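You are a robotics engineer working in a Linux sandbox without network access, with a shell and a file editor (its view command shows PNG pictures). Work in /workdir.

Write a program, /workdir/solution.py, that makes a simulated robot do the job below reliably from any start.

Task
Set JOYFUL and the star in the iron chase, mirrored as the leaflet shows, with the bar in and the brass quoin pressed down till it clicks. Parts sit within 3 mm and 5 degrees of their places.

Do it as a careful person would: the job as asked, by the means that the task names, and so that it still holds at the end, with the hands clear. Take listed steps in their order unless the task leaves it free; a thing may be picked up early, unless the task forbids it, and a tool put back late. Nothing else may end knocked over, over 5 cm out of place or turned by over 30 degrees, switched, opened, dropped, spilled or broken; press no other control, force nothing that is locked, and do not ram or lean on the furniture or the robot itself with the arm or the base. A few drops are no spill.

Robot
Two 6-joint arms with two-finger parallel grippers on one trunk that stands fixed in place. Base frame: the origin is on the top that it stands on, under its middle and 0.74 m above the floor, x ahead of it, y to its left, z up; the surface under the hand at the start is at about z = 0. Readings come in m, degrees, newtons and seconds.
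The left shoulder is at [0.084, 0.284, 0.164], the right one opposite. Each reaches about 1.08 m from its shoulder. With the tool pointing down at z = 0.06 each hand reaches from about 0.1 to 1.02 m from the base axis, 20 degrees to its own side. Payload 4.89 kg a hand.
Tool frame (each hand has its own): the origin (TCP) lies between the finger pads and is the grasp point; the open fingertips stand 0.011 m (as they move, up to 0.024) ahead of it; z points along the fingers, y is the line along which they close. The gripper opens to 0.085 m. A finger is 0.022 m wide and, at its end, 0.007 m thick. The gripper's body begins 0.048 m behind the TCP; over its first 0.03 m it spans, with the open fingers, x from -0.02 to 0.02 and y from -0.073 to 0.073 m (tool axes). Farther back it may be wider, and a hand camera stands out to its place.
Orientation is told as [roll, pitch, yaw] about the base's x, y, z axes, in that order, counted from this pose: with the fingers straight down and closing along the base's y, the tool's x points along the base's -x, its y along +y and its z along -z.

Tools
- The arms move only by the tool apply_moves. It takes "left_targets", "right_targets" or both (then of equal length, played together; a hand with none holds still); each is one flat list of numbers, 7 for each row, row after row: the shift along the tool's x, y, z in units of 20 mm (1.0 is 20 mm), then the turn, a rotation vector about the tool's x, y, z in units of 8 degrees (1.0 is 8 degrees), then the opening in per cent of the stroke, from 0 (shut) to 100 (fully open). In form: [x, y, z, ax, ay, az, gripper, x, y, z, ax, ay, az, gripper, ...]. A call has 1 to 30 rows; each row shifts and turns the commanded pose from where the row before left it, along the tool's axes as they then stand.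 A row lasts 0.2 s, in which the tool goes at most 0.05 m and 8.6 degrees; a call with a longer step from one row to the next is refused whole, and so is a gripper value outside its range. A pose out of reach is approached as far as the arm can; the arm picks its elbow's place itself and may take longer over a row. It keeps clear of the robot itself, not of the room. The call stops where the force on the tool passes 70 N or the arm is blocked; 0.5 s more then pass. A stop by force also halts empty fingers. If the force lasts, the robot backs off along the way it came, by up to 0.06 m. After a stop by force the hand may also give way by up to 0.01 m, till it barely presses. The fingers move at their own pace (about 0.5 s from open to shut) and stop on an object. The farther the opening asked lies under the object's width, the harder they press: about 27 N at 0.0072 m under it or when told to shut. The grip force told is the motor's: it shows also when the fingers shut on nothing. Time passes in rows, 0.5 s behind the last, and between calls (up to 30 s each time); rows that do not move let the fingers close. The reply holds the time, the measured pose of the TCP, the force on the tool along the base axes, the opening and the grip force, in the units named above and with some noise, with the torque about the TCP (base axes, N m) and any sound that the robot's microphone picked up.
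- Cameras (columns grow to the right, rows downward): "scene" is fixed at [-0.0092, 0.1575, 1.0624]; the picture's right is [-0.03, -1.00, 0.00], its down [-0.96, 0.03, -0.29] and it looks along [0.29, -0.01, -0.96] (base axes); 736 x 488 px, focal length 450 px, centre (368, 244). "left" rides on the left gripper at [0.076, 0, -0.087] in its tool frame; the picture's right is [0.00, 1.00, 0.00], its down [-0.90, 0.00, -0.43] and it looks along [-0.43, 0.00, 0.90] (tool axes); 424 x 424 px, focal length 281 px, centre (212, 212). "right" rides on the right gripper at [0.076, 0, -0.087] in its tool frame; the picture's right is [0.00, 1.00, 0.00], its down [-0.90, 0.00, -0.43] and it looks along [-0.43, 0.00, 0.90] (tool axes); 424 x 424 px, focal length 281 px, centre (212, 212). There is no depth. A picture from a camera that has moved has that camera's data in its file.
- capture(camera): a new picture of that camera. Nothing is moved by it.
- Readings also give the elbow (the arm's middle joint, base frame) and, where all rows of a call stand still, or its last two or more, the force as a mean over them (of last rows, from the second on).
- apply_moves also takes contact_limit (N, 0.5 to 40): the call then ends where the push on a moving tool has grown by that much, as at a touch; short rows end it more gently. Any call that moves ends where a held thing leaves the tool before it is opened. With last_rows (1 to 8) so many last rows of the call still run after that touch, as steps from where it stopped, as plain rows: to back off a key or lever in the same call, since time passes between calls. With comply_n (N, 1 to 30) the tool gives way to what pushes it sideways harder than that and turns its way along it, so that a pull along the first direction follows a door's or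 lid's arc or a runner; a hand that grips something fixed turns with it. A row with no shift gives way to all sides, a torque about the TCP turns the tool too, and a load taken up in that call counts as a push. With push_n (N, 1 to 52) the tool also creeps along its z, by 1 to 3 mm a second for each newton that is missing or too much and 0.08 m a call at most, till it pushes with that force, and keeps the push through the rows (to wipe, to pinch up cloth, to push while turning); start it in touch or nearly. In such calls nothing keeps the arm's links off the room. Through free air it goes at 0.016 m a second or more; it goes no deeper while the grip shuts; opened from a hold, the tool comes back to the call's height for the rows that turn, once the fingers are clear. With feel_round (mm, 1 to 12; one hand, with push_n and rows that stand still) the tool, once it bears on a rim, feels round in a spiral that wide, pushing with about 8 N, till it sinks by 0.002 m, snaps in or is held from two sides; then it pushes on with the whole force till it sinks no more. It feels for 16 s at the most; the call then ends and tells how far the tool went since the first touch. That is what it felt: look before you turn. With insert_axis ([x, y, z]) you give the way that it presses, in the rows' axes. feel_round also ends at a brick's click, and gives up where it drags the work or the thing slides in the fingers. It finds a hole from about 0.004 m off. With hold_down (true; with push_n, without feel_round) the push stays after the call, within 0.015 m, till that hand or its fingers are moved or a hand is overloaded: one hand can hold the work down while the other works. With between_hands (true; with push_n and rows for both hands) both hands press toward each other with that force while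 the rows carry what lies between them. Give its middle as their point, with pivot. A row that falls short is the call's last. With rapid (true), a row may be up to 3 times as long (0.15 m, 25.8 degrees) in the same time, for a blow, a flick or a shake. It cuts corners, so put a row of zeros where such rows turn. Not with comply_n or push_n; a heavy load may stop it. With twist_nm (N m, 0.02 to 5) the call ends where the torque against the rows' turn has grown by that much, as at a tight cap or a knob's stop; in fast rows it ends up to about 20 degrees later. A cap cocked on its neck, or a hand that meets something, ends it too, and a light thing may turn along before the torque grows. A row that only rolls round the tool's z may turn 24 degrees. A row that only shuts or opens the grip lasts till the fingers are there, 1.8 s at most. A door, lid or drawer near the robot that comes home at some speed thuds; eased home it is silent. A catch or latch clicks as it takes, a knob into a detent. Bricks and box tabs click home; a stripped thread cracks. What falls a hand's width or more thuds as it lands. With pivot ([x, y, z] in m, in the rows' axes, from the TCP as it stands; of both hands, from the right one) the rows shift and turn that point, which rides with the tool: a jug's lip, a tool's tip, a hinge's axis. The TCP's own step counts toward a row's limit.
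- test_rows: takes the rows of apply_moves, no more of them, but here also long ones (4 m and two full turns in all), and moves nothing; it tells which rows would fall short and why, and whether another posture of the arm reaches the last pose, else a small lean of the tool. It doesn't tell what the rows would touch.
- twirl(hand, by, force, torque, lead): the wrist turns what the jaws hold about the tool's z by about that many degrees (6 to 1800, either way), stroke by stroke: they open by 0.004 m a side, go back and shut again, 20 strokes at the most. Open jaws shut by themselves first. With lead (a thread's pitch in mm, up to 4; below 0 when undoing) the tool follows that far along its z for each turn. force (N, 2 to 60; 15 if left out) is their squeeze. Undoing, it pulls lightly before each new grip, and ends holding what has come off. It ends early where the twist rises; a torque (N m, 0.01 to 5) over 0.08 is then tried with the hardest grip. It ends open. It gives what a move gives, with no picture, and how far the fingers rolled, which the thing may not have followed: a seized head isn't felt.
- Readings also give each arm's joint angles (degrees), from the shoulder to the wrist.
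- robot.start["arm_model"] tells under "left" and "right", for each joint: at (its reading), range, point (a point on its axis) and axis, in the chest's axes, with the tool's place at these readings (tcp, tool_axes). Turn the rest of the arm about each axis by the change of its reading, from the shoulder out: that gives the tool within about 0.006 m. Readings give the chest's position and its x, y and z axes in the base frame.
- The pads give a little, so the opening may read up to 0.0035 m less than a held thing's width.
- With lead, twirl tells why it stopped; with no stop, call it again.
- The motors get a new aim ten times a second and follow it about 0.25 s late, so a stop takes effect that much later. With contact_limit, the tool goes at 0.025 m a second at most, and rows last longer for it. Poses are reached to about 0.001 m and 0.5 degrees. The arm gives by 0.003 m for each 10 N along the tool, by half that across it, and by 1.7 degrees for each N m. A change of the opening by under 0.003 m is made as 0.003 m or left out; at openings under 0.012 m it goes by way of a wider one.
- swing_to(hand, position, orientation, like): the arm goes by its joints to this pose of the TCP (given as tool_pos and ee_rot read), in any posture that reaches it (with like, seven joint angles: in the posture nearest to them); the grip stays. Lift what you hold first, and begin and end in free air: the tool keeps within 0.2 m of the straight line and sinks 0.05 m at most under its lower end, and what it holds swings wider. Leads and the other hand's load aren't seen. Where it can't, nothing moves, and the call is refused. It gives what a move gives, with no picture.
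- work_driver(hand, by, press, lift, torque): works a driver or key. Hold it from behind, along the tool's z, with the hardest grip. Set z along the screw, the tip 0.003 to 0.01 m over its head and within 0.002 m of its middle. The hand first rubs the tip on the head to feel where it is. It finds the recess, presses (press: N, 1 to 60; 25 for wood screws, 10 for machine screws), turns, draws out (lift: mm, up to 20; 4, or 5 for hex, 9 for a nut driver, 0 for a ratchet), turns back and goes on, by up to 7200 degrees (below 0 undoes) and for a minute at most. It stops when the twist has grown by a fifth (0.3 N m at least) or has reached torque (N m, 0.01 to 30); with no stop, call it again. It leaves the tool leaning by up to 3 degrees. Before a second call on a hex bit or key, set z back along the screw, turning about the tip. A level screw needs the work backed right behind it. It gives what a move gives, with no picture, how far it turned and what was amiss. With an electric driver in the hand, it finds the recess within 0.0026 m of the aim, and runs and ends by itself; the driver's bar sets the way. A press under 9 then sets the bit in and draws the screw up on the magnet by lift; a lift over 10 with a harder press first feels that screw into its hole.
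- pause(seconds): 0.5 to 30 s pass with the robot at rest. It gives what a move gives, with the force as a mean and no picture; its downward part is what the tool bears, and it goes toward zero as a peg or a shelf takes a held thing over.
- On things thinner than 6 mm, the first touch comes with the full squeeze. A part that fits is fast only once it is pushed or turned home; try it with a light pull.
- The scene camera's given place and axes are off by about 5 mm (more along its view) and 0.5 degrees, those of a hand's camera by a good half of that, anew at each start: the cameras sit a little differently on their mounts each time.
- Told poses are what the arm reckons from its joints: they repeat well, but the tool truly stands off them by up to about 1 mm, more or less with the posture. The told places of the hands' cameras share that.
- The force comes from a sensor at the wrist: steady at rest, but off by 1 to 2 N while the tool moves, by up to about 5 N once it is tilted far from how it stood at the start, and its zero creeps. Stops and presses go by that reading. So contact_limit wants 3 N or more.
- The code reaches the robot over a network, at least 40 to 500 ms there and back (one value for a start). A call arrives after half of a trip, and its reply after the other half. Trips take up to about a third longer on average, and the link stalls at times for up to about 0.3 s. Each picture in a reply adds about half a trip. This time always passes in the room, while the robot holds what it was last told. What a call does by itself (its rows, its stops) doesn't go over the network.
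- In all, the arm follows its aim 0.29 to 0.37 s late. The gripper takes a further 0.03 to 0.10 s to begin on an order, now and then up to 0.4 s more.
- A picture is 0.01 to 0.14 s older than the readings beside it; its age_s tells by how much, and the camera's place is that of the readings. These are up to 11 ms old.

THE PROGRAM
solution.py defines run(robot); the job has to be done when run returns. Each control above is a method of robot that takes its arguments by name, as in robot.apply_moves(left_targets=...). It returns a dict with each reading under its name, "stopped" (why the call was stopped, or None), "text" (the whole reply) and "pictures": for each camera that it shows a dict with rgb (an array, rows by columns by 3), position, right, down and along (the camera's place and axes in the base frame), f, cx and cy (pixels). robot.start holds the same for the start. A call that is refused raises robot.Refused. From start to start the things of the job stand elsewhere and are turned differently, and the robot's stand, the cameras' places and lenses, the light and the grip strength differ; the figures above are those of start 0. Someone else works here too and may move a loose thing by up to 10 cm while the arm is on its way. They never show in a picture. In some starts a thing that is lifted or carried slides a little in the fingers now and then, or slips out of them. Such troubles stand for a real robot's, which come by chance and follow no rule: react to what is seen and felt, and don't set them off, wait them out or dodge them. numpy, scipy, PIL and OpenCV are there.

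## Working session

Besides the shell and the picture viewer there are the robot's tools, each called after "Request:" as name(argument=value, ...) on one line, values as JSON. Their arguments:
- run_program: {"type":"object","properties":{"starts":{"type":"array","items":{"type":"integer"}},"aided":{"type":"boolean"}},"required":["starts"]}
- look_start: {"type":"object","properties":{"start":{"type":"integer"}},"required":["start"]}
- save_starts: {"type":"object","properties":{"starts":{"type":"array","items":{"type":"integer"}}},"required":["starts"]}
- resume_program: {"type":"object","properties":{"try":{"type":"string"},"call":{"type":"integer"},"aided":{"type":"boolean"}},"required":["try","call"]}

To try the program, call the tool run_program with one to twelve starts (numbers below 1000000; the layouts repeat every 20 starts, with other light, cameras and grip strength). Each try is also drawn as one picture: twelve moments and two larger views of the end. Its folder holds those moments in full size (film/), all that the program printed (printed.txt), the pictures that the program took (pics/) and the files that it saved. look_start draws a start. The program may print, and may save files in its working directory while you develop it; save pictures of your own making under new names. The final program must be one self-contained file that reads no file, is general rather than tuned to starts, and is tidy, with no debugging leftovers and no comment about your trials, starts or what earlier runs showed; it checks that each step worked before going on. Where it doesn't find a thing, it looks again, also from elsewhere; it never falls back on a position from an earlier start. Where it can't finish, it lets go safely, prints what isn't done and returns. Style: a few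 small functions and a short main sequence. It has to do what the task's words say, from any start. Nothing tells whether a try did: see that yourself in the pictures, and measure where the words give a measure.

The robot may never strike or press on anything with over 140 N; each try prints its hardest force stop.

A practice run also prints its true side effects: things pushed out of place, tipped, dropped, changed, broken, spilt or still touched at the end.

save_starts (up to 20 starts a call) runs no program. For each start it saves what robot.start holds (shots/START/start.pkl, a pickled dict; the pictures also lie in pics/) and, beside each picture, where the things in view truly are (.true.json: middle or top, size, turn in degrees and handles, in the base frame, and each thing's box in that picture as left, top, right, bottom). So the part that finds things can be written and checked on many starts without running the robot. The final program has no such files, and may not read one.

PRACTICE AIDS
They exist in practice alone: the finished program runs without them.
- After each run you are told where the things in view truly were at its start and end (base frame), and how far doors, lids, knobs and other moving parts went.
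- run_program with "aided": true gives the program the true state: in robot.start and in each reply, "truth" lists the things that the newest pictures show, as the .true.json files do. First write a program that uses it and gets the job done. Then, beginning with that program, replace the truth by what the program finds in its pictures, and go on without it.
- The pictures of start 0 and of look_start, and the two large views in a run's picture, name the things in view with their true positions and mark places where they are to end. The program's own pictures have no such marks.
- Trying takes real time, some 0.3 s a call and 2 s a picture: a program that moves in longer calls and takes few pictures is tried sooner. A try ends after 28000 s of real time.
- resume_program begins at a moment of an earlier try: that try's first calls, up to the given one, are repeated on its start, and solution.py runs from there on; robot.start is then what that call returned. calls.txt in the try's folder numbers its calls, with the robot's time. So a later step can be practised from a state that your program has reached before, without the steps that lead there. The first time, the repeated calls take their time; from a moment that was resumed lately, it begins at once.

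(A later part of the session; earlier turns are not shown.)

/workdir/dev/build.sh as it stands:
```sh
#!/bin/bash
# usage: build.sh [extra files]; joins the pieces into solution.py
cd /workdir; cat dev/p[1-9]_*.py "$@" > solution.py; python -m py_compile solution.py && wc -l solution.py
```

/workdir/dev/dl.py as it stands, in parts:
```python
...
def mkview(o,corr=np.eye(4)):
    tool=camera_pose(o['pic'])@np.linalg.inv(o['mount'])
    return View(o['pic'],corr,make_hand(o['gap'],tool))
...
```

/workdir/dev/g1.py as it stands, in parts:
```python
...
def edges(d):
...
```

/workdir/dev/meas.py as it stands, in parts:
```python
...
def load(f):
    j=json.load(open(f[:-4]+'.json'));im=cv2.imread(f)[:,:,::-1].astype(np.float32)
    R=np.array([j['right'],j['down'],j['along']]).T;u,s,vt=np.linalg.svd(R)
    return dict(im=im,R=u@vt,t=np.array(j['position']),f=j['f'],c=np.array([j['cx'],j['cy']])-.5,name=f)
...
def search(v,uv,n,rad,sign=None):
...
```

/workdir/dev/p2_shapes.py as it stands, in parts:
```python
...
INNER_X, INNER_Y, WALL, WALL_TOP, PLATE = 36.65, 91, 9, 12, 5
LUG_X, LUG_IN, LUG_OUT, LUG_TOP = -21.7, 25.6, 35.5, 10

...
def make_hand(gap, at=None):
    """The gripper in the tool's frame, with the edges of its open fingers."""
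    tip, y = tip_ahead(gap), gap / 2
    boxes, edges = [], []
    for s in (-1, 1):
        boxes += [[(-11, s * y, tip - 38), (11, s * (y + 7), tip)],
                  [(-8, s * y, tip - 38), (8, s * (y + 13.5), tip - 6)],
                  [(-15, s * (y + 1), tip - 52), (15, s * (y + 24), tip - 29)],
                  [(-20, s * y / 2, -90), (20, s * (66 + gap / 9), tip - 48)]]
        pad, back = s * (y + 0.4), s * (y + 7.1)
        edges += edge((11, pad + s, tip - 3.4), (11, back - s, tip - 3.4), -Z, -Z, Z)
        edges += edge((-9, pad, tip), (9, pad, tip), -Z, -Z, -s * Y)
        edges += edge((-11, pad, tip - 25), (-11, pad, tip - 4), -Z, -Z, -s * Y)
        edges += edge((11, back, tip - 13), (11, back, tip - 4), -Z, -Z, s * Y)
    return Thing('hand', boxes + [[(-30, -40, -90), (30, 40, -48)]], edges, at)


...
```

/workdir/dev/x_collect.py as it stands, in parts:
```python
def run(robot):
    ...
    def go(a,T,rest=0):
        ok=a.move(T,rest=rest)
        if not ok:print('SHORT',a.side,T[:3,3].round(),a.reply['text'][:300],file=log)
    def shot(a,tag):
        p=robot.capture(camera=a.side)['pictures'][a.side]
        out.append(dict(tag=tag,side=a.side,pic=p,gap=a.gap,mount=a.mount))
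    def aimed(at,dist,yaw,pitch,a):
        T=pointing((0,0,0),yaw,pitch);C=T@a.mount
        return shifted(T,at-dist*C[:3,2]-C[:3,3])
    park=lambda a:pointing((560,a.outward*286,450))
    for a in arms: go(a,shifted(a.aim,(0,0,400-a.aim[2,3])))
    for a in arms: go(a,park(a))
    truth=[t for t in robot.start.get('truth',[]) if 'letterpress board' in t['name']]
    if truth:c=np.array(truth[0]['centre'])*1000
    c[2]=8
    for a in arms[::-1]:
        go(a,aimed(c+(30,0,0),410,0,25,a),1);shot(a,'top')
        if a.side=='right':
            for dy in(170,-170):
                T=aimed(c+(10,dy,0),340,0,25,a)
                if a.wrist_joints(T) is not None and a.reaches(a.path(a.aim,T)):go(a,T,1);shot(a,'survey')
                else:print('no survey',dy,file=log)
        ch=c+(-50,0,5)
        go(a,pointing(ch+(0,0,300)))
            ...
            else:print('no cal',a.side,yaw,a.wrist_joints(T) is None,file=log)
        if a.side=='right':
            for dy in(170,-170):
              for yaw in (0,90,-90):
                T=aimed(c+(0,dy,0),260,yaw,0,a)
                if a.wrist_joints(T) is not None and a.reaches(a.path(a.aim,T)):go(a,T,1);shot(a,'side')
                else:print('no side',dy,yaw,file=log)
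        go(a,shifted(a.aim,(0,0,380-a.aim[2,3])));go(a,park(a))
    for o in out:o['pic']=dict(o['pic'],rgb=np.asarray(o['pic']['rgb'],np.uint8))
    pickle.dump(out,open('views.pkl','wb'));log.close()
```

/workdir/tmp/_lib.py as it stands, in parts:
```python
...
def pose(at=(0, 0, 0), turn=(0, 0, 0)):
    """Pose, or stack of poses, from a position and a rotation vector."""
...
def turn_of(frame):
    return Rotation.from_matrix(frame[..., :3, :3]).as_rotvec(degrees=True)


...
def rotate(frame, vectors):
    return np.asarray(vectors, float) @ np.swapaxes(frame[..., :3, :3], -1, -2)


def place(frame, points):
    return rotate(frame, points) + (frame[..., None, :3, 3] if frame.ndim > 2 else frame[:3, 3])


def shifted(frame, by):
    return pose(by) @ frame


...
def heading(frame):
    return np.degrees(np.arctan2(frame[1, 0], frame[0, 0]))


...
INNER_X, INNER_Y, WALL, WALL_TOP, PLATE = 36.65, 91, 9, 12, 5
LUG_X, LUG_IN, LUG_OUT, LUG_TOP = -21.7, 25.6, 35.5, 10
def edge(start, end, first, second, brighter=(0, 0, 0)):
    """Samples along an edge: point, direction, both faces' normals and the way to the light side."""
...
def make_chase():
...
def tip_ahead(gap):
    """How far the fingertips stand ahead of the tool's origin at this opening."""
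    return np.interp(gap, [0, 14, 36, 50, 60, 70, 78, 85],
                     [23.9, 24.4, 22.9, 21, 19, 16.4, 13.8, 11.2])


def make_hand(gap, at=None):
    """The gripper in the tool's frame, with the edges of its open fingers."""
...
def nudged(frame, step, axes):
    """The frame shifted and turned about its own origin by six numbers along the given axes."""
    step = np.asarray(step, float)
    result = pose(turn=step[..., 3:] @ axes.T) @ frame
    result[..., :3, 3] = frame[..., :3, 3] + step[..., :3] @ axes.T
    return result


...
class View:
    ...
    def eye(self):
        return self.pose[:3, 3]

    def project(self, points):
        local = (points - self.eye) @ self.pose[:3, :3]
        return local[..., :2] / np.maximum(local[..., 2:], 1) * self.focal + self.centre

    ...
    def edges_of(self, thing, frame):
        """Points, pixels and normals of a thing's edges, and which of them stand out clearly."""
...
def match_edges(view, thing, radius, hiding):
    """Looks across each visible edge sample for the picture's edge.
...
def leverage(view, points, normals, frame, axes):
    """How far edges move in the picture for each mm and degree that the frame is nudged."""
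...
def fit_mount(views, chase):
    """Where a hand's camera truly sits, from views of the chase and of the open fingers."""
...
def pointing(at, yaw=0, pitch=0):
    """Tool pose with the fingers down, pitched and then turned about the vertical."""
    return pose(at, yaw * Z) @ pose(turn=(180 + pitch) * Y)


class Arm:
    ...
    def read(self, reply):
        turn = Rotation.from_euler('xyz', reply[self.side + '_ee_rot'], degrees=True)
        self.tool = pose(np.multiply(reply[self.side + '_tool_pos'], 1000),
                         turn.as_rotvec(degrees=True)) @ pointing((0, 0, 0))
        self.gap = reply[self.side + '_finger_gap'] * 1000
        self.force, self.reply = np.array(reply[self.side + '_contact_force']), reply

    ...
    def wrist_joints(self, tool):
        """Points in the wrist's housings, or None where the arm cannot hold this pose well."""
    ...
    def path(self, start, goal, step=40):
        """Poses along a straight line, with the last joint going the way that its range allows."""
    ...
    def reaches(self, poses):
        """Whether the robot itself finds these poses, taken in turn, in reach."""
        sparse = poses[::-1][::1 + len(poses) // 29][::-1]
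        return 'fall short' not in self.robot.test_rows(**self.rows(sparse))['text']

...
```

View /workdir/tmp/a.png

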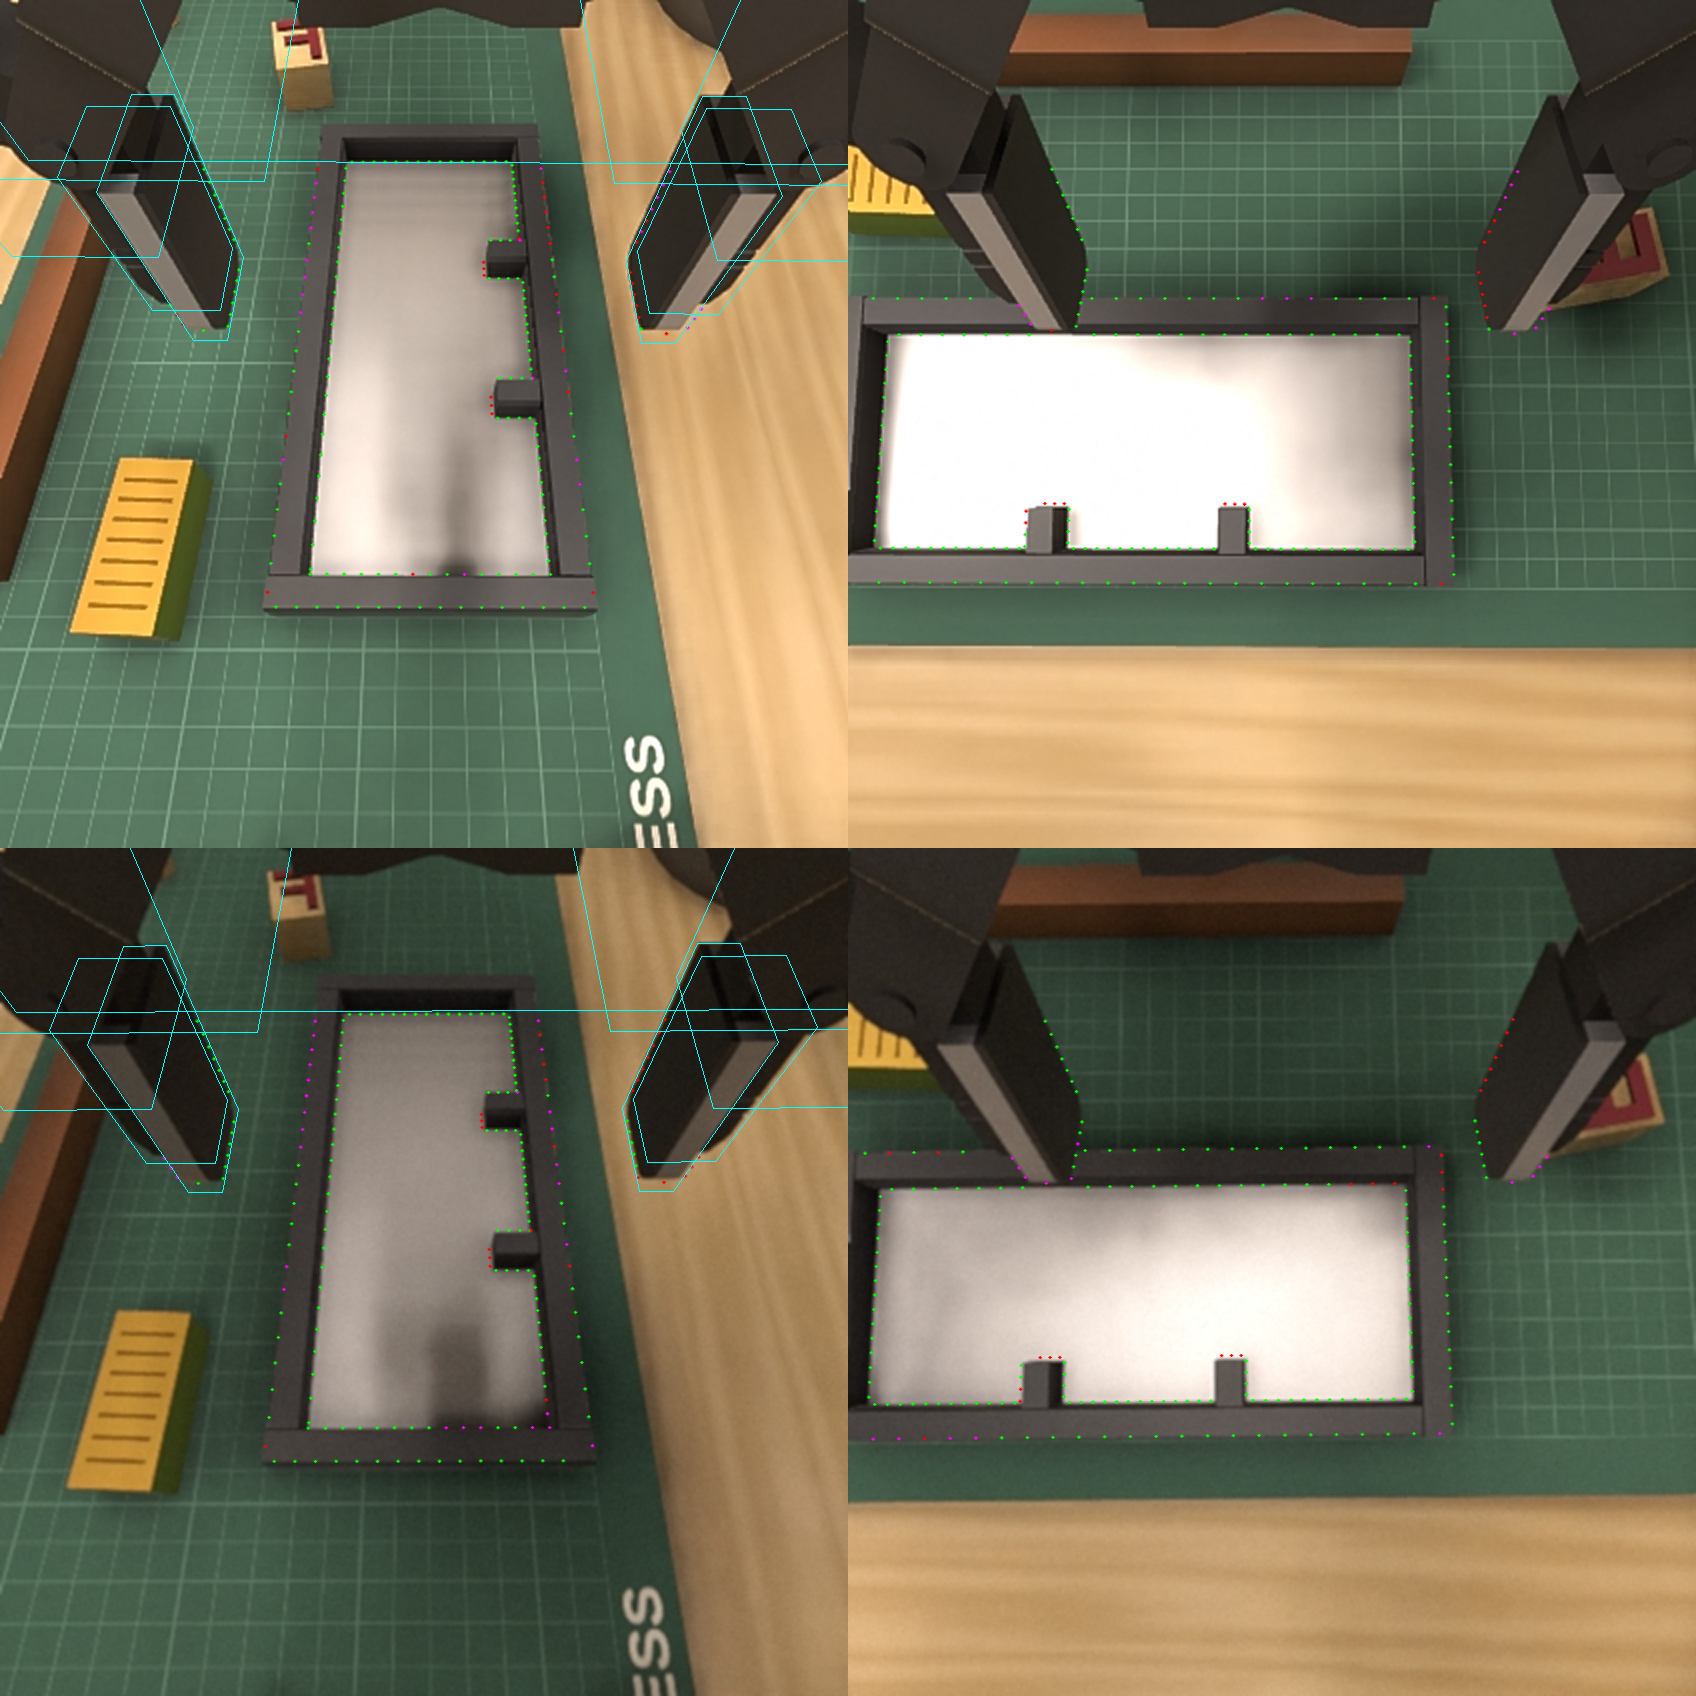

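```bash
cd /workdir && python - <<'E'
s=open('dev/p2_shapes.py').read()
s=s.replace("LUG_TOP = -21.7,","LUG_TOP = -22.6,").replace("[[(-30, -40, -90), (30, 40, -48)]]","[[(-21, -40, -90), (21, 40, -48)]]")
open('dev/p2_shapes.py','w').write(s)
s=open('dev/x_collect.py').read()
a=s.index("    for a in arms[::-1]:");b=s.index("    for o in out:")
s=s[:a]+'''    def visit(a,T,tag):
        if a.wrist_joints(T) is not None and a.reaches(a.path(a.aim,T)):go(a,T,2);shot(a,tag)
        else:print('no',tag,a.side,T[:3,3].round(),a.wrist_joints(T) is None,file=log)
    for a in arms[::-1]:
        for dy in(170,0,-170): visit(a,aimed(c+(110,dy*a.outward,0),385,0,25,a),'survey')
        ch=c+(-50,0,5)
        go(a,pointing(ch+(50,0,300)))
        for at,yaw,pitch in(((0,45,90),-90,0),((40,-20,70),0,20),((0,45,90),0,0),((0,-45,90),90,0)):
            visit(a,pointing(ch+at,yaw,pitch),'cal')
        for yaw,pitch in((90,40),(90,-15),(-90,-15),(-90,40)): visit(a,aimed(ch,200,yaw,pitch,a),'cal2')
        go(a,shifted(a.aim,(0,0,380-a.aim[2,3])));go(a,park(a))
'''+s[b:]
open('dev/x_collect.py','w').write(s)
E
dev/build.sh dev/x_collect.py
```

```text
521 solution.py
```

Request:
run_program(starts=[20,21,22,23,28,30,31,33,34,38], aided=true)

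```text
start 20: the program ran to its end; ended at 98 s after 73 calls; force stops 0; side effects: none; picture: runs/009_start20/film.png
truly, at the start (base frame, m): letter j block middle [0.296, 0.043, 0.02], turned 55.0 degrees; letter o block middle [0.399, -0.26, 0.016], turned -177.0 degrees; letter y block middle [0.138, 0.179, 0.018], turned -121.0 degrees; letter f block middle [0.249, -0.22, 0.02], turned -99.0 degrees; letter u block middle [0.265, 0.2, 0.02], turned -113.0 degrees; letter l block middle [0.364, 0.115, 0.02], turned -70.0 degrees; star block middle [0.28, 0.115, 0.02], turned -60.0 degrees; spacing bar middle [0.353, -0.025, 0.017], turned -90.0 degrees; brass quoin middle [0.319, -0.088, 0.019], turned 83.0 degrees; greeting in type leaflet middle [0.54, 0.027, 0.133], turned -94.0 degrees; envelope pack middle [0.57, 0.465, 0.01], turned -83.0 degrees; letterpress board middle [0.265, -0.025, 0.004], turned -90.0 degrees; wax seal stand leaflet middle [0.559, 0.892, 0.113], turned -90.0 degrees; jute twine middle [0.58, -0.455, 0.037], turned 90.0 degrees; iron chase middle [0.215, -0.025, 0.017], turned -90.0 degrees
truly, at the end (base frame, m): letter j block middle [0.296, 0.043, 0.02], turned 55.0 degrees; letter o block middle [0.399, -0.26, 0.016], turned -177.0 degrees; letter y block middle [0.138, 0.179, 0.018], turned -121.0 degrees; letter f block middle [0.249, -0.22, 0.02], turned -99.0 degrees; letter u block middle [0.265, 0.2, 0.02], turned -113.0 degrees; letter l block middle [0.364, 0.115, 0.02], turned -70.0 degrees; star block middle [0.28, 0.115, 0.02], turned -60.0 degrees; spacing bar middle [0.353, -0.025, 0.017], turned -90.0 degrees; brass quoin middle [0.319, -0.088, 0.019], turned 83.0 degrees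; jute twine middle [0.58, -0.455, 0.037], turned 90.0 degrees

start 21: the program ran to its end; ended at 110 s after 71 calls; force stops 0; side effects: none; picture: runs/009_start21/film.png
truly, at the start (base frame, m): letter j block middle [0.366, 0.07, 0.02], turned 32.0 degrees; letter o block middle [0.227, -0.286, 0.02], turned -90.0 degrees; letter y block middle [0.139, 0.092, 0.018], turned -123.0 degrees; letter f block middle [0.322, -0.321, 0.02], turned 59.0 degrees; letter u block middle [0.135, 0.029, 0.017], turned 80.0 degrees; letter l block middle [0.362, -0.242, 0.02], turned 66.0 degrees; star block middle [0.308, 0.01, 0.02], turned 107.0 degrees; spacing bar middle [0.329, -0.125, 0.017], turned -61.0 degrees; brass quoin middle [0.358, 0.01, 0.019], turned 80.0 degrees; greeting in type leaflet middle [0.538, -0.1, 0.133], turned -95.0 degrees; envelope pack middle [0.57, 0.365, 0.01], turned -83.0 degrees; letterpress board middle [0.265, -0.125, 0.004], turned -90.0 degrees
truly, at the end (base frame, m): letter j block middle [0.366, 0.07, 0.02], turned 32.0 degrees; letter o block middle [0.227, -0.286, 0.02], turned -90.0 degrees; letter y block middle [0.139, 0.092, 0.018], turned -123.0 degrees; letter f block middle [0.322, -0.321, 0.02], turned 59.0 degrees; letter u block middle [0.135, 0.029, 0.017], turned 80.0 degrees; letter l block middle [0.362, -0.242, 0.02], turned 66.0 degrees; star block middle [0.308, 0.01, 0.02], turned 107.0 degrees; spacing bar middle [0.329, -0.125, 0.017], turned -61.0 degrees; brass quoin middle [0.358, 0.01, 0.019], turned 80.0 degrees; greeting in type leaflet middle [0.538, -0.1, 0.133], turned -95.0 degrees; envelope pack middle [0.57, 0.365, 0.01], turned -83.0 degrees

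start 22: the program ran to its end; ended at 130 s after 76 calls; force stops 0; side effects: none; picture: runs/009_start22/film.png
truly, at the start (base frame, m): letter j block middle [0.431, -0.001, 0.02], turned 72.0 degrees; letter y block middle [0.222, 0.14, 0.02], turned -101.0 degrees; letter f block middle [0.325, -0.24, 0.02], turned -10.0 degrees; letter u block middle [0.403, 0.246, 0.017], turned 31.0 degrees; letter l block middle [0.382, -0.236, 0.02], turned 68.0 degrees; star block middle [0.42, -0.151, 0.02], turned -56.0 degrees; spacing bar middle [0.363, -0.014, 0.017], turned -104.0 degrees; brass quoin middle [0.313, -0.189, 0.019], turned 174.0 degrees; greeting in type leaflet middle [0.606, 0.02, 0.133], turned -88.0 degrees; envelope pack middle [0.62, 0.465, 0.01], turned -83.0 degrees; jute twine middle [0.63, -0.455, 0.037], turned 90.0 degrees; letterpress board middle [0.315, -0.025, 0.004], turned -90.0 degrees; iron chase middle [0.265, -0.025, 0.017], turned -90.0 degrees
truly, at the end (base frame, m): letter j block middle [0.431, -0.001, 0.02], turned 72.0 degrees; letter y block middle [0.222, 0.14, 0.02], turned -101.0 degrees; letter f block middle [0.325, -0.24, 0.02], turned -10.0 degrees; letter u block middle [0.403, 0.246, 0.017], turned 31.0 degrees; letter l block middle [0.382, -0.236, 0.02], turned 68.0 degrees; star block middle [0.42, -0.151, 0.02], turned -56.0 degrees; spacing bar middle [0.363, -0.014, 0.017], turned -104.0 degrees; brass quoin middle [0.313, -0.189, 0.019], turned 174.0 degrees

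start 23: the program ran to its end; ended at 101 s after 72 calls; force stops 0; side effects: none; picture: runs/009_start23/film.png
truly, at the start (base frame, m): letter j block middle [0.274, 0.106, 0.02], turned 106.0 degrees; letter o block middle [0.201, 0.064, 0.02], turned -163.0 degrees; letter y block middle [0.352, 0.183, 0.02], turned 30.0 degrees; letter f block middle [0.266, -0.243, 0.02], turned -121.0 degrees; letter u block middle [0.295, 0.182, 0.02], turned 47.0 degrees; letter l block middle [0.362, -0.2, 0.02], turned -128.0 degrees; star block middle [0.371, 0.078, 0.02], turned -180.0 degrees; spacing bar middle [0.394, -0.059, 0.014], turned 97.0 degrees; brass quoin middle [0.301, -0.075, 0.019], turned -90.0 degrees; greeting in type leaflet middle [0.548, -0.01, 0.133], turned -90.0 degrees; envelope pack middle [0.57, 0.415, 0.01], turned -83.0 degrees; letterpress board middle [0.265, -0.075, 0.004], turned -90.0 degrees; iron chase middle [0.215, -0.075, 0.017], turned -90.0 degrees
truly, at the end (base frame, m): letter j block middle [0.274, 0.106, 0.02], turned 106.0 degrees; letter o block middle [0.201, 0.064, 0.02], turned -163.0 degrees; letter y block middle [0.352, 0.183, 0.02], turned 30.0 degrees; letter f block middle [0.266, -0.243, 0.02], turned -121.0 degrees; letter u block middle [0.295, 0.182, 0.02], turned 47.0 degrees; letter l block middle [0.362, -0.2, 0.02], turned -128.0 degrees; star block middle [0.371, 0.078, 0.02], turned -180.0 degrees; spacing bar middle [0.394, -0.059, 0.014], turned 97.0 degrees; brass quoin middle [0.301, -0.075, 0.019], turned -90.0 degrees

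start 28: the program ran to its end; ended at 108 s after 76 calls; force stops 0; side effects: none; picture: runs/009_start28/film.png
truly, at the start (base frame, m): letter j block middle [0.302, 0.183, 0.02], turned -110.0 degrees; letter o block middle [0.394, -0.284, 0.02], turned -40.0 degrees; letter y block middle [0.276, 0.134, 0.02], turned -120.0 degrees; letter f block middle [0.298, -0.162, 0.02], turned 157.0 degrees; letter u block middle [0.188, 0.212, 0.018], turned -84.0 degrees; letter l block middle [0.361, -0.083, 0.02], turned -114.0 degrees; star block middle [0.392, 0.127, 0.02], turned 135.0 degrees; spacing bar middle [0.403, -0.025, 0.017], turned -90.0 degrees; brass quoin middle [0.327, 0.126, 0.019], turned -82.0 degrees; greeting in type leaflet middle [0.596, -0.087, 0.133], turned -95.0 degrees; envelope pack middle [0.62, 0.465, 0.01], turned -83.0 degrees; letterpress board middle [0.315, -0.025, 0.004], turned -90.0 degrees; iron chase middle [0.265, -0.025, 0.017], turned -90.0 degrees
truly, at the end (base frame, m): letter j block middle [0.302, 0.183, 0.02], turned -110.0 degrees; letter o block middle [0.394, -0.284, 0.02], turned -40.0 degrees; letter y block middle [0.276, 0.134, 0.02], turned -120.0 degrees; letter f block middle [0.298, -0.162, 0.02], turned 157.0 degrees; letter u block middle [0.188, 0.212, 0.018], turned -84.0 degrees; letter l block middle [0.361, -0.083, 0.02], turned -114.0 degrees; star block middle [0.392, 0.127, 0.02], turned 135.0 degrees; spacing bar middle [0.403, -0.025, 0.017], turned -90.0 degrees; brass quoin middle [0.327, 0.126, 0.019], turned -82.0 degrees; greeting in type leaflet middle [0.596, -0.087, 0.133], turned -95.0 degrees

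start 30: the program ran to its end; ended at 93 s after 70 calls; force stops 0; side effects: none; picture: runs/009_start30/film.png
truly, at the start (base frame, m): letter j block middle [0.463, -0.02, 0.009], turned -90.0 degrees; letter o block middle [0.223, -0.423, 0.02], turned 6.0 degrees; letter y block middle [0.207, 0.002, 0.02], turned -67.0 degrees; letter f block middle [0.325, -0.325, 0.02], turned -170.0 degrees; letter u block middle [0.337, 0.076, 0.02], turned -178.0 degrees; letter l block middle [0.419, -0.379, 0.02], turned -120.0 degrees; star block middle [0.302, 0.015, 0.02], turned -136.0 degrees; spacing bar middle [0.403, -0.175, 0.017], turned -90.0 degrees; brass quoin middle [0.349, -0.093, 0.019], turned 88.0 degrees; greeting in type leaflet middle [0.59, -0.164, 0.133], turned -84.0 degrees; envelope pack middle [0.62, 0.315, 0.01], turned -83.0 degrees; letterpress board middle [0.315, -0.175, 0.004], turned -90.0 degrees; jute twine middle [0.63, -0.605, 0.037], turned 90.0 degrees; iron chase middle [0.265, -0.175, 0.017], turned -90.0 degrees
truly, at the end (base frame, m): letter j block middle [0.463, -0.02, 0.009], turned -90.0 degrees; letter o block middle [0.223, -0.423, 0.02], turned 6.0 degrees; letter y block middle [0.207, 0.002, 0.02], turned -67.0 degrees; letter f block middle [0.325, -0.325, 0.02], turned -170.0 degrees; letter u block middle [0.337, 0.076, 0.02], turned -178.0 degrees; letter l block middle [0.419, -0.379, 0.02], turned -120.0 degrees; star block middle [0.302, 0.015, 0.02], turned -136.0 degrees; spacing bar middle [0.403, -0.175, 0.017], turned -90.0 degrees; brass quoin middle [0.349, -0.093, 0.019], turned 88.0 degrees; greeting in type leaflet middle [0.59, -0.164, 0.133], turned -84.0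 degrees

start 31: the program ran to its end; ended at 121 s after 71 calls; force stops 0; side effects: none; picture: runs/009_start31/film.png
truly, at the start (base frame, m): letter j block middle [0.296, 0.127, 0.02], turned -16.0 degrees; letter o block middle [0.383, -0.307, 0.02], turned -164.0 degrees; letter y block middle [0.245, 0.07, 0.02], turned 80.0 degrees; letter f block middle [0.457, -0.28, 0.012], turned -142.0 degrees; letter u block middle [0.237, 0.155, 0.02], turned -21.0 degrees; letter l block middle [0.326, -0.244, 0.02], turned 177.0 degrees; star block middle [0.359, 0.052, 0.02], turned -65.0 degrees; spacing bar middle [0.447, 0.016, 0.009], turned -92.0 degrees; brass quoin middle [0.351, -0.075, 0.019], turned -90.0 degrees; greeting in type leaflet middle [0.586, -0.107, 0.133], turned -95.0 degrees; envelope pack middle [0.62, 0.415, 0.01], turned -83.0 degrees; letterpress board middle [0.315, -0.075, 0.004], turned -90.0 degrees; iron chase middle [0.265, -0.075, 0.017], turned -90.0 degrees
truly, at the end (base frame, m): letter j block middle [0.296, 0.127, 0.02], turned -16.0 degrees; letter o block middle [0.383, -0.307, 0.02], turned -164.0 degrees; letter y block middle [0.245, 0.07, 0.02], turned 80.0 degrees; letter f block middle [0.457, -0.28, 0.012], turned -142.0 degrees; letter u block middle [0.237, 0.155, 0.02], turned -21.0 degrees; letter l block middle [0.326, -0.244, 0.02], turned 177.0 degrees; star block middle [0.359, 0.052, 0.02], turned -65.0 degrees; spacing bar middle [0.447, 0.016, 0.009], turned -92.0 degrees; brass quoin middle [0.351, -0.075, 0.019], turned -90.0 degrees; greeting in type leaflet middle [0.586, -0.107, 0.133], turned -95.0 degrees

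start 33: the program ran to its end; ended at 109 s after 76 calls; force stops 0; side effects: none; picture: runs/009_start33/film.png
truly, at the start (base frame, m): letter j block middle [0.314, 0.154, 0.02], turned 125.0 degrees; letter o block middle [0.44, -0.266, 0.019], turned -151.0 degrees; letter y block middle [0.231, 0.128, 0.02], turned -143.0 degrees; letter f block middle [0.362, -0.113, 0.02], turned 25.0 degrees; letter u block middle [0.223, 0.181, 0.02], turned -84.0 degrees; letter l block middle [0.418, -0.171, 0.02], turned 149.0 degrees; star block middle [0.409, 0.112, 0.02], turned 132.0 degrees; spacing bar middle [0.403, -0.025, 0.017], turned -90.0 degrees; brass quoin middle [0.341, 0.013, 0.019], turned -85.0 degrees; greeting in type leaflet middle [0.587, -0.001, 0.133], turned -97.0 degrees; envelope pack middle [0.62, 0.465, 0.01], turned -83.0 degrees; letterpress board middle [0.315, -0.025, 0.004], turned -90.0 degrees; iron chase middle [0.265, -0.025, 0.017], turned -90.0 degrees
truly, at the end (base frame, m): letter j block middle [0.314, 0.154, 0.02], turned 125.0 degrees; letter o block middle [0.44, -0.266, 0.019], turned -151.0 degrees; letter y block middle [0.231, 0.128, 0.02], turned -143.0 degrees; letter f block middle [0.362, -0.113, 0.02], turned 25.0 degrees; letter u block middle [0.223, 0.181, 0.02], turned -84.0 degrees; letter l block middle [0.418, -0.171, 0.02], turned 149.0 degrees; star block middle [0.409, 0.112, 0.02], turned 132.0 degrees; spacing bar middle [0.403, -0.025, 0.017], turned -90.0 degrees; brass quoin middle [0.341, 0.013, 0.019], turned -85.0 degrees

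start 34: the program ran to its end; ended at 119 s after 71 calls; force stops 0; side effects: none; picture: runs/009_start34/film.png
truly, at the start (base frame, m): letter j block middle [0.414, -0.162, 0.02], turned -11.0 degrees; letter o block middle [0.222, -0.285, 0.02], turned -32.0 degrees; letter y block middle [0.185, 0.062, 0.017], turned 46.0 degrees; letter f block middle [0.362, -0.283, 0.02], turned 45.0 degrees; letter u block middle [0.294, 0.17, 0.02], turned 93.0 degrees; letter l block middle [0.364, -0.228, 0.02], turned 72.0 degrees; star block middle [0.392, 0.061, 0.02], turned 176.0 degrees; spacing bar middle [0.454, -0.267, 0.009], turned 93.0 degrees; brass quoin middle [0.315, 0.07, 0.019], turned -16.0 degrees; greeting in type leaflet middle [0.601, -0.076, 0.133], turned -90.0 degrees; envelope pack middle [0.62, 0.415, 0.01], turned -83.0 degrees; letterpress board middle [0.315, -0.075, 0.004], turned -90.0 degrees; iron chase middle [0.265, -0.075, 0.017], turned -90.0 degrees; jute twine middle [0.63, -0.505, 0.037], turned 90.0 degrees
truly, at the end (base frame, m): letter j block middle [0.414, -0.162, 0.02], turned -11.0 degrees; letter o block middle [0.222, -0.285, 0.02], turned -32.0 degrees; letter y block middle [0.185, 0.062, 0.017], turned 46.0 degrees; letter f block middle [0.362, -0.283, 0.02], turned 45.0 degrees; letter u block middle [0.294, 0.17, 0.02], turned 93.0 degrees; letter l block middle [0.364, -0.228, 0.02], turned 72.0 degrees; star block middle [0.392, 0.061, 0.02], turned 176.0 degrees; spacing bar middle [0.454, -0.267, 0.009], turned 93.0 degrees; brass quoin middle [0.315, 0.07, 0.019], turned -16.0 degrees; greeting in type leaflet middle [0.601, -0.076, 0.133], turned -90.0 degrees

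start 38: the program ran to its end; ended at 133 s after 73 calls; force stops 0; side effects: none; picture: runs/009_start38/film.png
truly, at the start (base frame, m): letter j block middle [0.298, 0.187, 0.02], turned -43.0 degrees; letter o block middle [0.133, -0.185, 0.017], turned -102.0 degrees; letter y block middle [0.158, 0.13, 0.02], turned -157.0 degrees; letter f block middle [0.274, -0.189, 0.02], turned 29.0 degrees; letter u block middle [0.327, 0.247, 0.017], turned 171.0 degrees; letter l block middle [0.297, -0.072, 0.02], turned 86.0 degrees; star block middle [0.326, 0.095, 0.02], turned 88.0 degrees; spacing bar middle [0.353, -0.025, 0.017], turned -90.0 degrees; brass quoin middle [0.383, 0.107, 0.019], turned -143.0 degrees; greeting in type leaflet middle [0.533, -0.061, 0.133], turned -90.0 degrees; letterpress board middle [0.265, -0.025, 0.004], turned -90.0 degrees; envelope pack middle [0.57, 0.465, 0.01], turned -83.0 degrees; iron chase middle [0.215, -0.025, 0.017], turned -90.0 degrees; wax seal stand leaflet middle [0.559, 0.892, 0.113], turned -90.0 degrees
truly, at the end (base frame, m): letter j block middle [0.298, 0.187, 0.02], turned -43.0 degrees; letter o block middle [0.133, -0.185, 0.017], turned -102.0 degrees; letter y block middle [0.158, 0.13, 0.02], turned -157.0 degrees; letter f block middle [0.274, -0.189, 0.02], turned 29.0 degrees; letter u block middle [0.327, 0.247, 0.017], turned 171.0 degrees; letter l block middle [0.297, -0.072, 0.02], turned 86.0 degrees; star block middle [0.326, 0.095, 0.02], turned 88.0 degrees; spacing bar middle [0.353, -0.025, 0.017], turned -90.0 degrees; brass quoin middle [0.383, 0.107, 0.019], turned -143.0 degrees; greeting in type leaflet middle [0.533, -0.061, 0.133], turned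 -90.0 degrees; jute twine middle [0.58, -0.455, 0.037], turned 90.0 degrees
```

```bash
cd /workdir && tail -n 20 runs/009*/log.txt | grep -v '^$' | tr '\n' ';' | cut -c1-2500; cat > dev/t2.py <<'E'
from dl import *
B={0:(265,-25),1:(265,-125),2:(315,-25),3:(265,-75),8:(315,-25),10:(315,-175),11:(315,-75),13:(315,-25),14:(315,-75),18:(265,-25),6:(215,-75)}
R=[];CH={}
for f in sorted(glob.glob('runs/009_start*/views.pkl')):
    s=int(re.search(r'start(\d+)',f)[1]);O=pickle.load(open(f,'rb'));b=B[s%20]
    for side in('right','left'):
        V=[mkview(o) for o in O if o['side']==side and o['tag'].startswith('cal')]
        ch=make_chase();ch.pose=pose((b[0]-50,b[1],13))
        V4=[mkview(o) for o in O if o['side']==side and o['tag']=='cal'];c4,q4=fit_mount(V4,ch);z4=ch.pose[:3,3]-(b[0]-50,b[1],13)
        keep=[v.hand.edges for v in V]
        for v in V:v.hand.edges=v.hand.edges[:0].reshape(0,5,3)
        c,q=fit_mount(V,ch)
        for v,k in zip(V,keep):v.hand.edges=k
        rows=[]
        for v in V:
            P,n,off,w=match_edges(v,v.hand,3,[]);L=place(np.linalg.inv(v.hand.pose),P)
            _,px,nn,cl=v.edges_of(v.hand,v.hand.pose);br=v.project(P+rotate(v.hand.pose,v.hand.edges[cl,4]))-px[cl]
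            rows.append(np.where(w>.8,off*np.sign((br*n).sum(1)),np.nan))
            P,n,off,w=match_edges(v,ch,1.5,[v.hand]);L=place(np.linalg.inv(ch.pose),P)
            lev=leverage(v,P,n,ch.pose,np.eye(3))
            for l,o,k,lv in zip(L,off,w,lev):
                if k>.5:
                    ax=0 if min(abs(abs(l[0])-a) for a in(INNER_X,INNER_X+WALL,-LUG_X))<.01 else 1
                    CH.setdefault(('xy'[ax],round(abs(l[ax]),1),round(l[2],1)),[]).append(o/lv[ax]*np.sign(l[ax]))
        import warnings;warnings.simplefilter('ignore')
        m=np.nanmedian(rows,0);g=np.cumsum([0,1,6,7,3]*2);k=len(m)//2
        grp=[np.nanmedian(m[o+a:o+b]) for o in(0,k) for a,b in((0,1),(1,7),(7,14),(14,k))];R.append(grp)
        print(s,side[0],len(V),c[:3,3],'d4',c4[:3,3]-c[:3,3],turn_of(c4)-turn_of(c),'chase',ch.pose[:3,3]-(b[0]-50,b[1],13),z4,'%.2f'%q,np.round(grp,1))
print(np.nanmean(R,0),np.nanstd(R,0))
for k,v in sorted(CH.items()):print(k,len(v),np.median(v).round(2))
E
export OMP_NUM_THREADS=1; python dev/t2.py
```

```text
==> runs/009_start20/log.txt <==;board [263. -22.   8.];no survey left [ 403. -194.  281.] False;no cal2 right [216. -78.  91.] True;==> runs/009_start21/log.txt <==;board [ 266. -117.    8.];no survey left [ 403. -295.  282.] True;SHORT left [ 215. -176.  380.] time: 51.5;left_tool_pos: [0.2154, -0.1764, 0.2168];left_ee_rot: [0.1, 39.8, -89.8];left_contact_force: [-1.2, 0.1, 1.0];left_wrist_torque: [-0.15, -0.08, -0.12];left_finger_gap: 0.0851;left_grip_force: 0.0;left_joint angles: [68.3, 42.1, 0.0, 50.2, 54.5, 103.7, -16.9];left_elbow: [0.1591, 0.153, 0.;no cal2 right [ 215. -177.   92.] True;==> runs/009_start22/log.txt <==;board [312.  16.   8.];no survey left [ 454. -194.  281.] False;==> runs/009_start23/log.txt <==;board [288. -87.   8.];no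 survey left [ 404. -245.  281.] False;SHORT left [ 215. -128.  380.] time: 48.3;left_tool_pos: [0.2157, -0.1278, 0.2559];left_ee_rot: [0.1, 39.8, -89.8];left_contact_force: [-0.3, -0.4, 0.5];left_wrist_torque: [0.02, -0.08, -0.05];left_finger_gap: 0.0851;left_grip_force: 0.1;left_joint angles: [66.8, 33.8, 0.0, 58.4, 54.6, 104.6, -18.1];left_elbow: [0.1471, 0.2001, 0;no cal2 right [ 215. -128.   90.] True;==> runs/009_start28/log.txt <==;board [315. -29.   8.];no survey left [ 455. -196.  281.] False;==> runs/009_start30/log.txt <==;board [ 307. -161.    8.];no survey left [ 454. -175.  282.] False;no survey left [ 454. -345.  282.] True;SHORT left [ 265. -228.  380.] time: 41.8;left_tool_pos: [0.2644, -0.2261, 0.2714];left_ee_rot: [0.1, 39.8, -90.0];left_contact_force: [0.6, 0.5, -2.8];left_wrist_torque: [0.24, 0.07, 0.07];left_finger_gap: 0.0853;left_grip_force: 0.1;left_joint angles: [66.4, 63.7, 0.0, 1.3, 27.7, 105.0, -18.6];left_elbow: [0.2062, 0.0679, 0.352;no cal2 right [ 265. -227.   91.] False;==> runs/009_start31/log.txt <==;board [311. -70.   8.];no survey left [ 454. -245.  281.] True;no cal2 right [ 265. -128.   91.] True;==> runs/009_start33/log.txt <==;board [311. -31.   8.];no survey left [ 454. -195.  282.] False;==> runs/009_start34/log.txt <==;board [319. -78.   8.];no survey left [ 455. -244.  281.] True;no cal2 right [ 265. -129.   91.] True;==> runs/009_start38/log.txt <==;board [264. -22.   8.];no survey left [ 403. -196.  282.] False;no cal2 right [215. -77.  91.] True;
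20 r 7 [ 1.07  2.72 -4.22] d4 [ 2.41 -0.69 -0.15] [-0.17 -0.61  0.13] chase [-0.04 -1.41  0.32] [-0.1  -1.33  0.24] 0.92 [-1.5 -1.8 -1.1  0.7 -0.9  2.4  2.8 -2.9]
20 l 8 [-0.95 -0.25 -1.69] d4 [ 1.92 -1.26  1.05] [-0.23 -0.45  0.21] chase [ 0.63 -0.71  1.05] [ 0.43 -0.67  0.26] 0.96 [-3.3 -2.9 -0.9  0.5 -2.3  0.9  2.3 -2.5]
21 r 7 [-1.18 -0.88 -2.98] d4 [-0.41 -0.12 -0.36] [-0.05  0.1  -0.11] chase [ 0.71 -0.22  0.03] [ 0.65 -0.23  0.39] 0.98 [-3.   0.6  2.1 -2.9 -2.4  0.   1.3 -2.3]
21 l 8 [-2.59 -0.59  5.12] d4 [ 0.7  -0.75  0.74] [-0.12 -0.18  0.02] chase [0.59 0.19 0.78] [0.48 0.14 0.21] 0.96 [ nan -1.6  1.1 -1.9  nan -0.5  2.2 -3. ]
22 r 8 [ 0.45  1.62 -1.88] d4 [ 1.87 -0.6   0.65] [-0.08 -0.47  0.05] chase [-0.06 -1.1   0.49] [-0.22 -1.09 -0.3 ] 0.94 [-1.5 -2.4 -1.4  1.2  0.1  2.7  2.6 -2.5]
22 l 8 [ 1.61  1.21 -3.85] d4 [ 1.67 -0.65  0.43] [-0.11 -0.39  0.08] chase [-0.57 -0.8   1.51] [-0.69 -0.69  0.94] 0.97 [-2.4 -2.7 -1.2  1.  -1.3  1.2  2.  -2. ]
23 r 7 [ 1.67 -2.69 -0.73] d4 [ 0.41  0.33 -0.1 ] [ 0.1  -0.12 -0.07] chase [-0.38 -0.24 -0.23] [-0.43 -0.28 -0.24] 0.95 [ 1.  -0.2 -0.8  0.8  0.9  0.4  0.3 -0.2]
23 l 8 [ 0.05 -1.92  1.91] d4 [ 0.21 -0.01  0.6 ] [ 0.07 -0.06  0.07] chase [-0.25 -0.07  0.94] [-0.31 -0.16  0.39] 0.94 [-0.7 -0.8 -0.2  0.2 -0.1 -0.5 -0.2  0.2]
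28 r 8 [-2.26  2.   -6.56] d4 [-2.28 -0.82  0.23] [-0.24  0.55 -0.07] chase [-0.4   0.79  0.43] [-0.39  0.77  0.63] 0.98 [-1.2  1.8  2.5 -2.5 -0.8 -2.1 -1.8  1.3]
28 l 8 [-2.29  4.21  2.09] d4 [-1.23 -0.4   0.37] [-0.09  0.33  0.11] chase [-0.33  0.79  1.01] [-0.34  0.75  0.8 ] 0.97 [-1.5  0.7  1.6 -1.6 -1.5 -2.7 -1.5  1.3]
30 r 7 [-3.88 -1.79  1.86] d4 [-0.09 -0.04 -0.89] [-0.09 -0.   -0.23] chase [ 0.9   0.45 -0.15] [0.94 0.39 0.78] 0.98 [-1.3  1.   1.6 -1.9 -0.5  1.   1.3 -1.7]
30 l 8 [ 0.83  1.72 -2.95] d4 [-0.48 -1.06 -0.34] [-0.37  0.1  -0.16] chase [1.31 0.24 0.5 ] [1.39 0.15 1.27] 0.95 [-1.1  0.6  1.3 -1.7 -1.1  0.   0.6 -1. ]
31 r 7 [-1.07 -0.94 -3.37] d4 [ 0.76  0.32 -0.26] [ 0.09 -0.21 -0.  ] chase [-0.78 -0.05 -0.19] [-0.75 -0.03 -0.12] 0.89 [ 0.7 -0.3 -0.6  0.7  1.4  1.4  0.6 -0.6]
31 l 8 [ 1.79  0.78 -3.92] d4 [ 1.19 -0.48  0.56] [-0.05 -0.29  0.02] chase [ 0.14 -0.73  1.02] [-0.01 -0.69  0.5 ] 0.97 [-1.1 -1.8 -0.9  0.6 -1.6  0.4  1.5 -1.5]
33 r 8 [ 1.73 -2.55  4.47] d4 [ 1.2   0.07 -0.74] [-0.   -0.37 -0.28] chase [ 0.46 -0.23  0.01] [ 0.37 -0.37  0.49] 0.95 [-1.2 -0.2  0.5 -1.1 -1.   1.9  2.4 -2.8]
33 l 8 [ 0.29 -2.14 -0.07] d4 [ 0.2  -0.5   0.25] [-0.07 -0.07 -0.05] chase [ 0.35 -0.32  0.63] [ 0.18 -0.39  0.33] 0.97 [-3.  -0.7  1.3 -1.9 -2.9 -0.3  1.5 -2.2]
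34 r 7 [ 0.85 -0.49 -2.41] d4 [ 0.91  0.83 -0.59] [ 0.19 -0.21  0.06] chase [-0.18 -0.06  0.16] [-0.11  0.07  0.59] 0.95 [ 1.9 -0.2 -1.2  1.3  2.2  1.9  0.6 -0.5]
34 l 8 [-0.    0.84  0.34] d4 [1.6  0.33 0.53] [ 0.16 -0.38  0.17] chase [-1.42 -0.65  0.57] [-1.43 -0.56 -0.06] 0.95 [ 0.1 -2.  -1.9  2.   0.4  1.   1.  -0.6]
38 r 7 [-1.41 -2.39 -3.24] d4 [-0.74 -0.4  -0.29] [-0.14  0.14 -0.25] chase [0.78 0.36 0.34] [0.7  0.27 0.85] 0.96 [-2.1  1.   2.  -2.6 -2.2 -0.4  0.9 -1.6]
38 l 8 [-1.27  1.31 -0.17] d4 [-1.72 -0.48  0.02] [-0.15  0.44  0.04] chase [0.8  0.   0.21] [ 0.82 -0.03  0.42] 0.96 [-2.2  1.4  2.6 -3.2 -3.1 -1.5  0.5 -1.2]
[-1.23 -0.53  0.32 -0.62 -0.87  0.37  1.04 -1.32] [1.35 1.39 1.45 1.62 1.41 1.39 1.21 1.27]
('x', np.float64(22.6), np.float64(-0.4)) 797 -0.04
('x', np.float64(22.6), np.float64(10.0)) 120 -0.63
('x', np.float64(36.6), np.float64(-0.4)) 3820 -0.06
('x', np.float64(36.6), np.float64(12.0)) 254 0.15
('x', np.float64(36.7), np.float64(-0.4)) 4498 -0.05
('x', np.float64(36.7), np.float64(12.0)) 387 0.15
('x', np.float64(45.6), np.float64(12.0)) 1586 0.13
('x', np.float64(45.7), np.float64(12.0)) 2012 0.12
('y', np.float64(25.6), np.float64(-0.4)) 668 0.15
('y', np.float64(25.6), np.float64(10.0)) 355 0.05
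('y', np.float64(35.5), np.float64(-0.4)) 511 -0.08
('y', np.float64(35.5), np.float64(10.0)) 554 0.11
('y', np.float64(91.0), np.float64(-0.4)) 3108 -0.01
('y', np.float64(91.0), np.float64(12.0)) 1011 0.05
('y', np.float64(100.0), np.float64(12.0)) 2046 -0.03
```

```bash
cd /workdir && cat > dev/t3.py <<'E'
from dl import *
B={0:(265,-25),1:(265,-125),2:(315,-25),3:(265,-75),8:(315,-25),10:(315,-175),11:(315,-75),13:(315,-25),14:(315,-75),18:(265,-25),6:(215,-75)}
def hand(x,gap,at):
    h=make_hand(gap,at);tip=tip_ahead(gap);y=gap/2;E=[];G=[]
    for s in(-1,1):
        pad,back=s*(y+x[1]),s*(y+x[3])
        for g,e in enumerate([edge((11,s*(y+2),tip-x[0]),(11,s*(y+6),tip-x[0]),-Z,-Z,Z)*3,edge((-8,pad,tip+x[4]),(8,pad,tip+x[4]),-Z,-Z,-s*Y),edge((x[2],pad,tip-25),(x[2],pad,tip-5),-Z,-Z,-s*Y),edge((11,back,tip-13),(11,back,tip-5),-Z,-Z,s*Y)*2]):
            E+=e;G+=[(g,s)]*len(e)
    h.edges=np.array(E,float);return h,np.array(G)
S=[]
for f in sorted(glob.glob('runs/009_start*/views.pkl')):
    s=int(re.search(r'start(\d+)',f)[1]);O=pickle.load(open(f,'rb'));b=B[s%20]
    for side in('right','left'):
        V=[mkview(o) for o in O if o['side']==side and o['tag'].startswith('cal')]
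        ch=make_chase();ch.pose=pose((b[0]-50,b[1],13));c,q=fit_mount(V,ch)
        S.append(dict(V=V,ch=ch,m=np.r_[c[:3,3],turn_of(c)],gap=85.1,b=b))
x=np.array([3.4,.4,-11,7.1,0]);
for it in range(6):
    N=5+12*len(S);H=np.zeros((N,N));g=np.zeros(N);res=[]
    for i,s in enumerate(S):
        idx=np.r_[np.arange(5),5+12*i+np.arange(12)];rr=[]
        for v in s['V']:
            v.pose=v.told@pose(s['m'][:3],s['m'][3:]);v.hand,G=hand(x,s['gap'],v.hand.pose)
            for th in(s['ch'],v.hand):
                P,n,off,w=match_edges(v,th,2,[v.hand]);J=np.zeros((len(P),17));J[:,11:]=-leverage(v,P,n,v.pose,v.pose[:3,:3])
                if th is s['ch']:J[:,5:11]=leverage(v,P,n,th.pose,np.eye(3))
                else:
                    L=leverage(v,P,n,th.pose,th.pose[:3,:3]);k,sg=G.T
                    J[:,0]=-L[:,2]*(k==0);J[:,1]=L[:,1]*sg*((k==1)|(k==2));J[:,2]=L[:,0]*(k==2);J[:,3]=L[:,1]*sg*(k==3);J[:,4]=L[:,2]*(k==1)
                    br=np.sign(((v.project(P+rotate(th.pose,th.edges[:,4]))-v.project(P))*n).sum(1))
                    rr+=[(a,b,o) for a,b,o,ww in zip(k,sg,off*br,w) if ww>.8]
                w=w/(1+(off/.6)**2)**1.5;H[np.ix_(idx,idx)]+=J.T@(J*w[:,None]);g[idx]+=J.T@(w*off)
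        rr=np.array(rr);res.append([np.median(rr[(rr[:,0]==a)&(rr[:,1]==b),2]) for b in(-1,1) for a in range(4)])
        st=(.6/np.array([6,6,2,.02,.02,2,2,2,4,.3,.3,.3]))**2;j=idx[5:];H[j,j]+=st;g[j[6:]]-=st[6:]*s['m']
    H[4,4]+=1e4;H[np.arange(5),np.arange(5)]+=1
    d=np.linalg.solve(H,g);x+=d[:5]
    for i,s in enumerate(S):s['ch'].pose=nudged(s['ch'].pose,d[5+12*i:11+12*i],np.eye(3));s['m']+=d[11+12*i:17+12*i]
    print(x,np.nanmean(res,0),np.nanstd(res,0))
M=np.array([s['m'] for s in S]);print(M.mean(0),M.std(0))
C=np.array([np.r_[s['ch'].pose[:3,3]-(s['b'][0]-50,s['b'][1],13),heading(s['ch'].pose)] for s in S]);print(C[::2].mean(0),C[1::2].mean(0),C.std(0))
pickle.dump(M,open('tmp/M.pkl','wb'))
E
export OMP_NUM_THREADS=1; python dev/t3.py 2>&1 | grep -v -i "warn\|return\|ret ="
```

```text
[  3.71   0.45 -11.29   6.99  -0.  ] [-0.8  -0.24  0.47 -0.67 -0.49  0.1   0.46 -0.71] [0.94 0.71 0.83 1.01 1.11 0.68 0.71 0.85]
[  3.87   0.47 -11.41   6.93  -0.  ] [-0.63 -0.19  0.36 -0.55 -0.41  0.15  0.34 -0.6 ] [0.84 0.67 0.73 0.9  1.07 0.64 0.6  0.8 ]
[  3.97   0.48 -11.49   6.89  -0.  ] [-0.72 -0.17  0.3  -0.47 -0.28  0.16  0.28 -0.51] [0.96 0.66 0.67 0.84 0.98 0.63 0.54 0.73]
[  4.03   0.49 -11.53   6.86  -0.  ] [-0.65 -0.16  0.27 -0.42 -0.2   0.17  0.23 -0.44] [0.91 0.65 0.64 0.81 0.92 0.62 0.5  0.68]
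[  4.09   0.49 -11.56   6.84  -0.  ] [-0.58 -0.15  0.25 -0.38 -0.13  0.16  0.2  -0.39] [0.87 0.65 0.63 0.78 0.85 0.61 0.47 0.65]
[  4.12   0.5  -11.58   6.83  -0.  ] [-0.53 -0.14  0.24 -0.35 -0.07  0.16  0.17 -0.35] [0.84 0.65 0.62 0.77 0.81 0.61 0.44 0.62]
[ 0.05  0.05 -1.12  0.09 -0.08 -0.08] [2.28 1.96 3.06 0.2  0.34 0.26]
[ 0.11 -0.18  0.27  0.13] [ 0.12 -0.22  0.73  0.05] [0.64 0.58 0.36 0.11]
```

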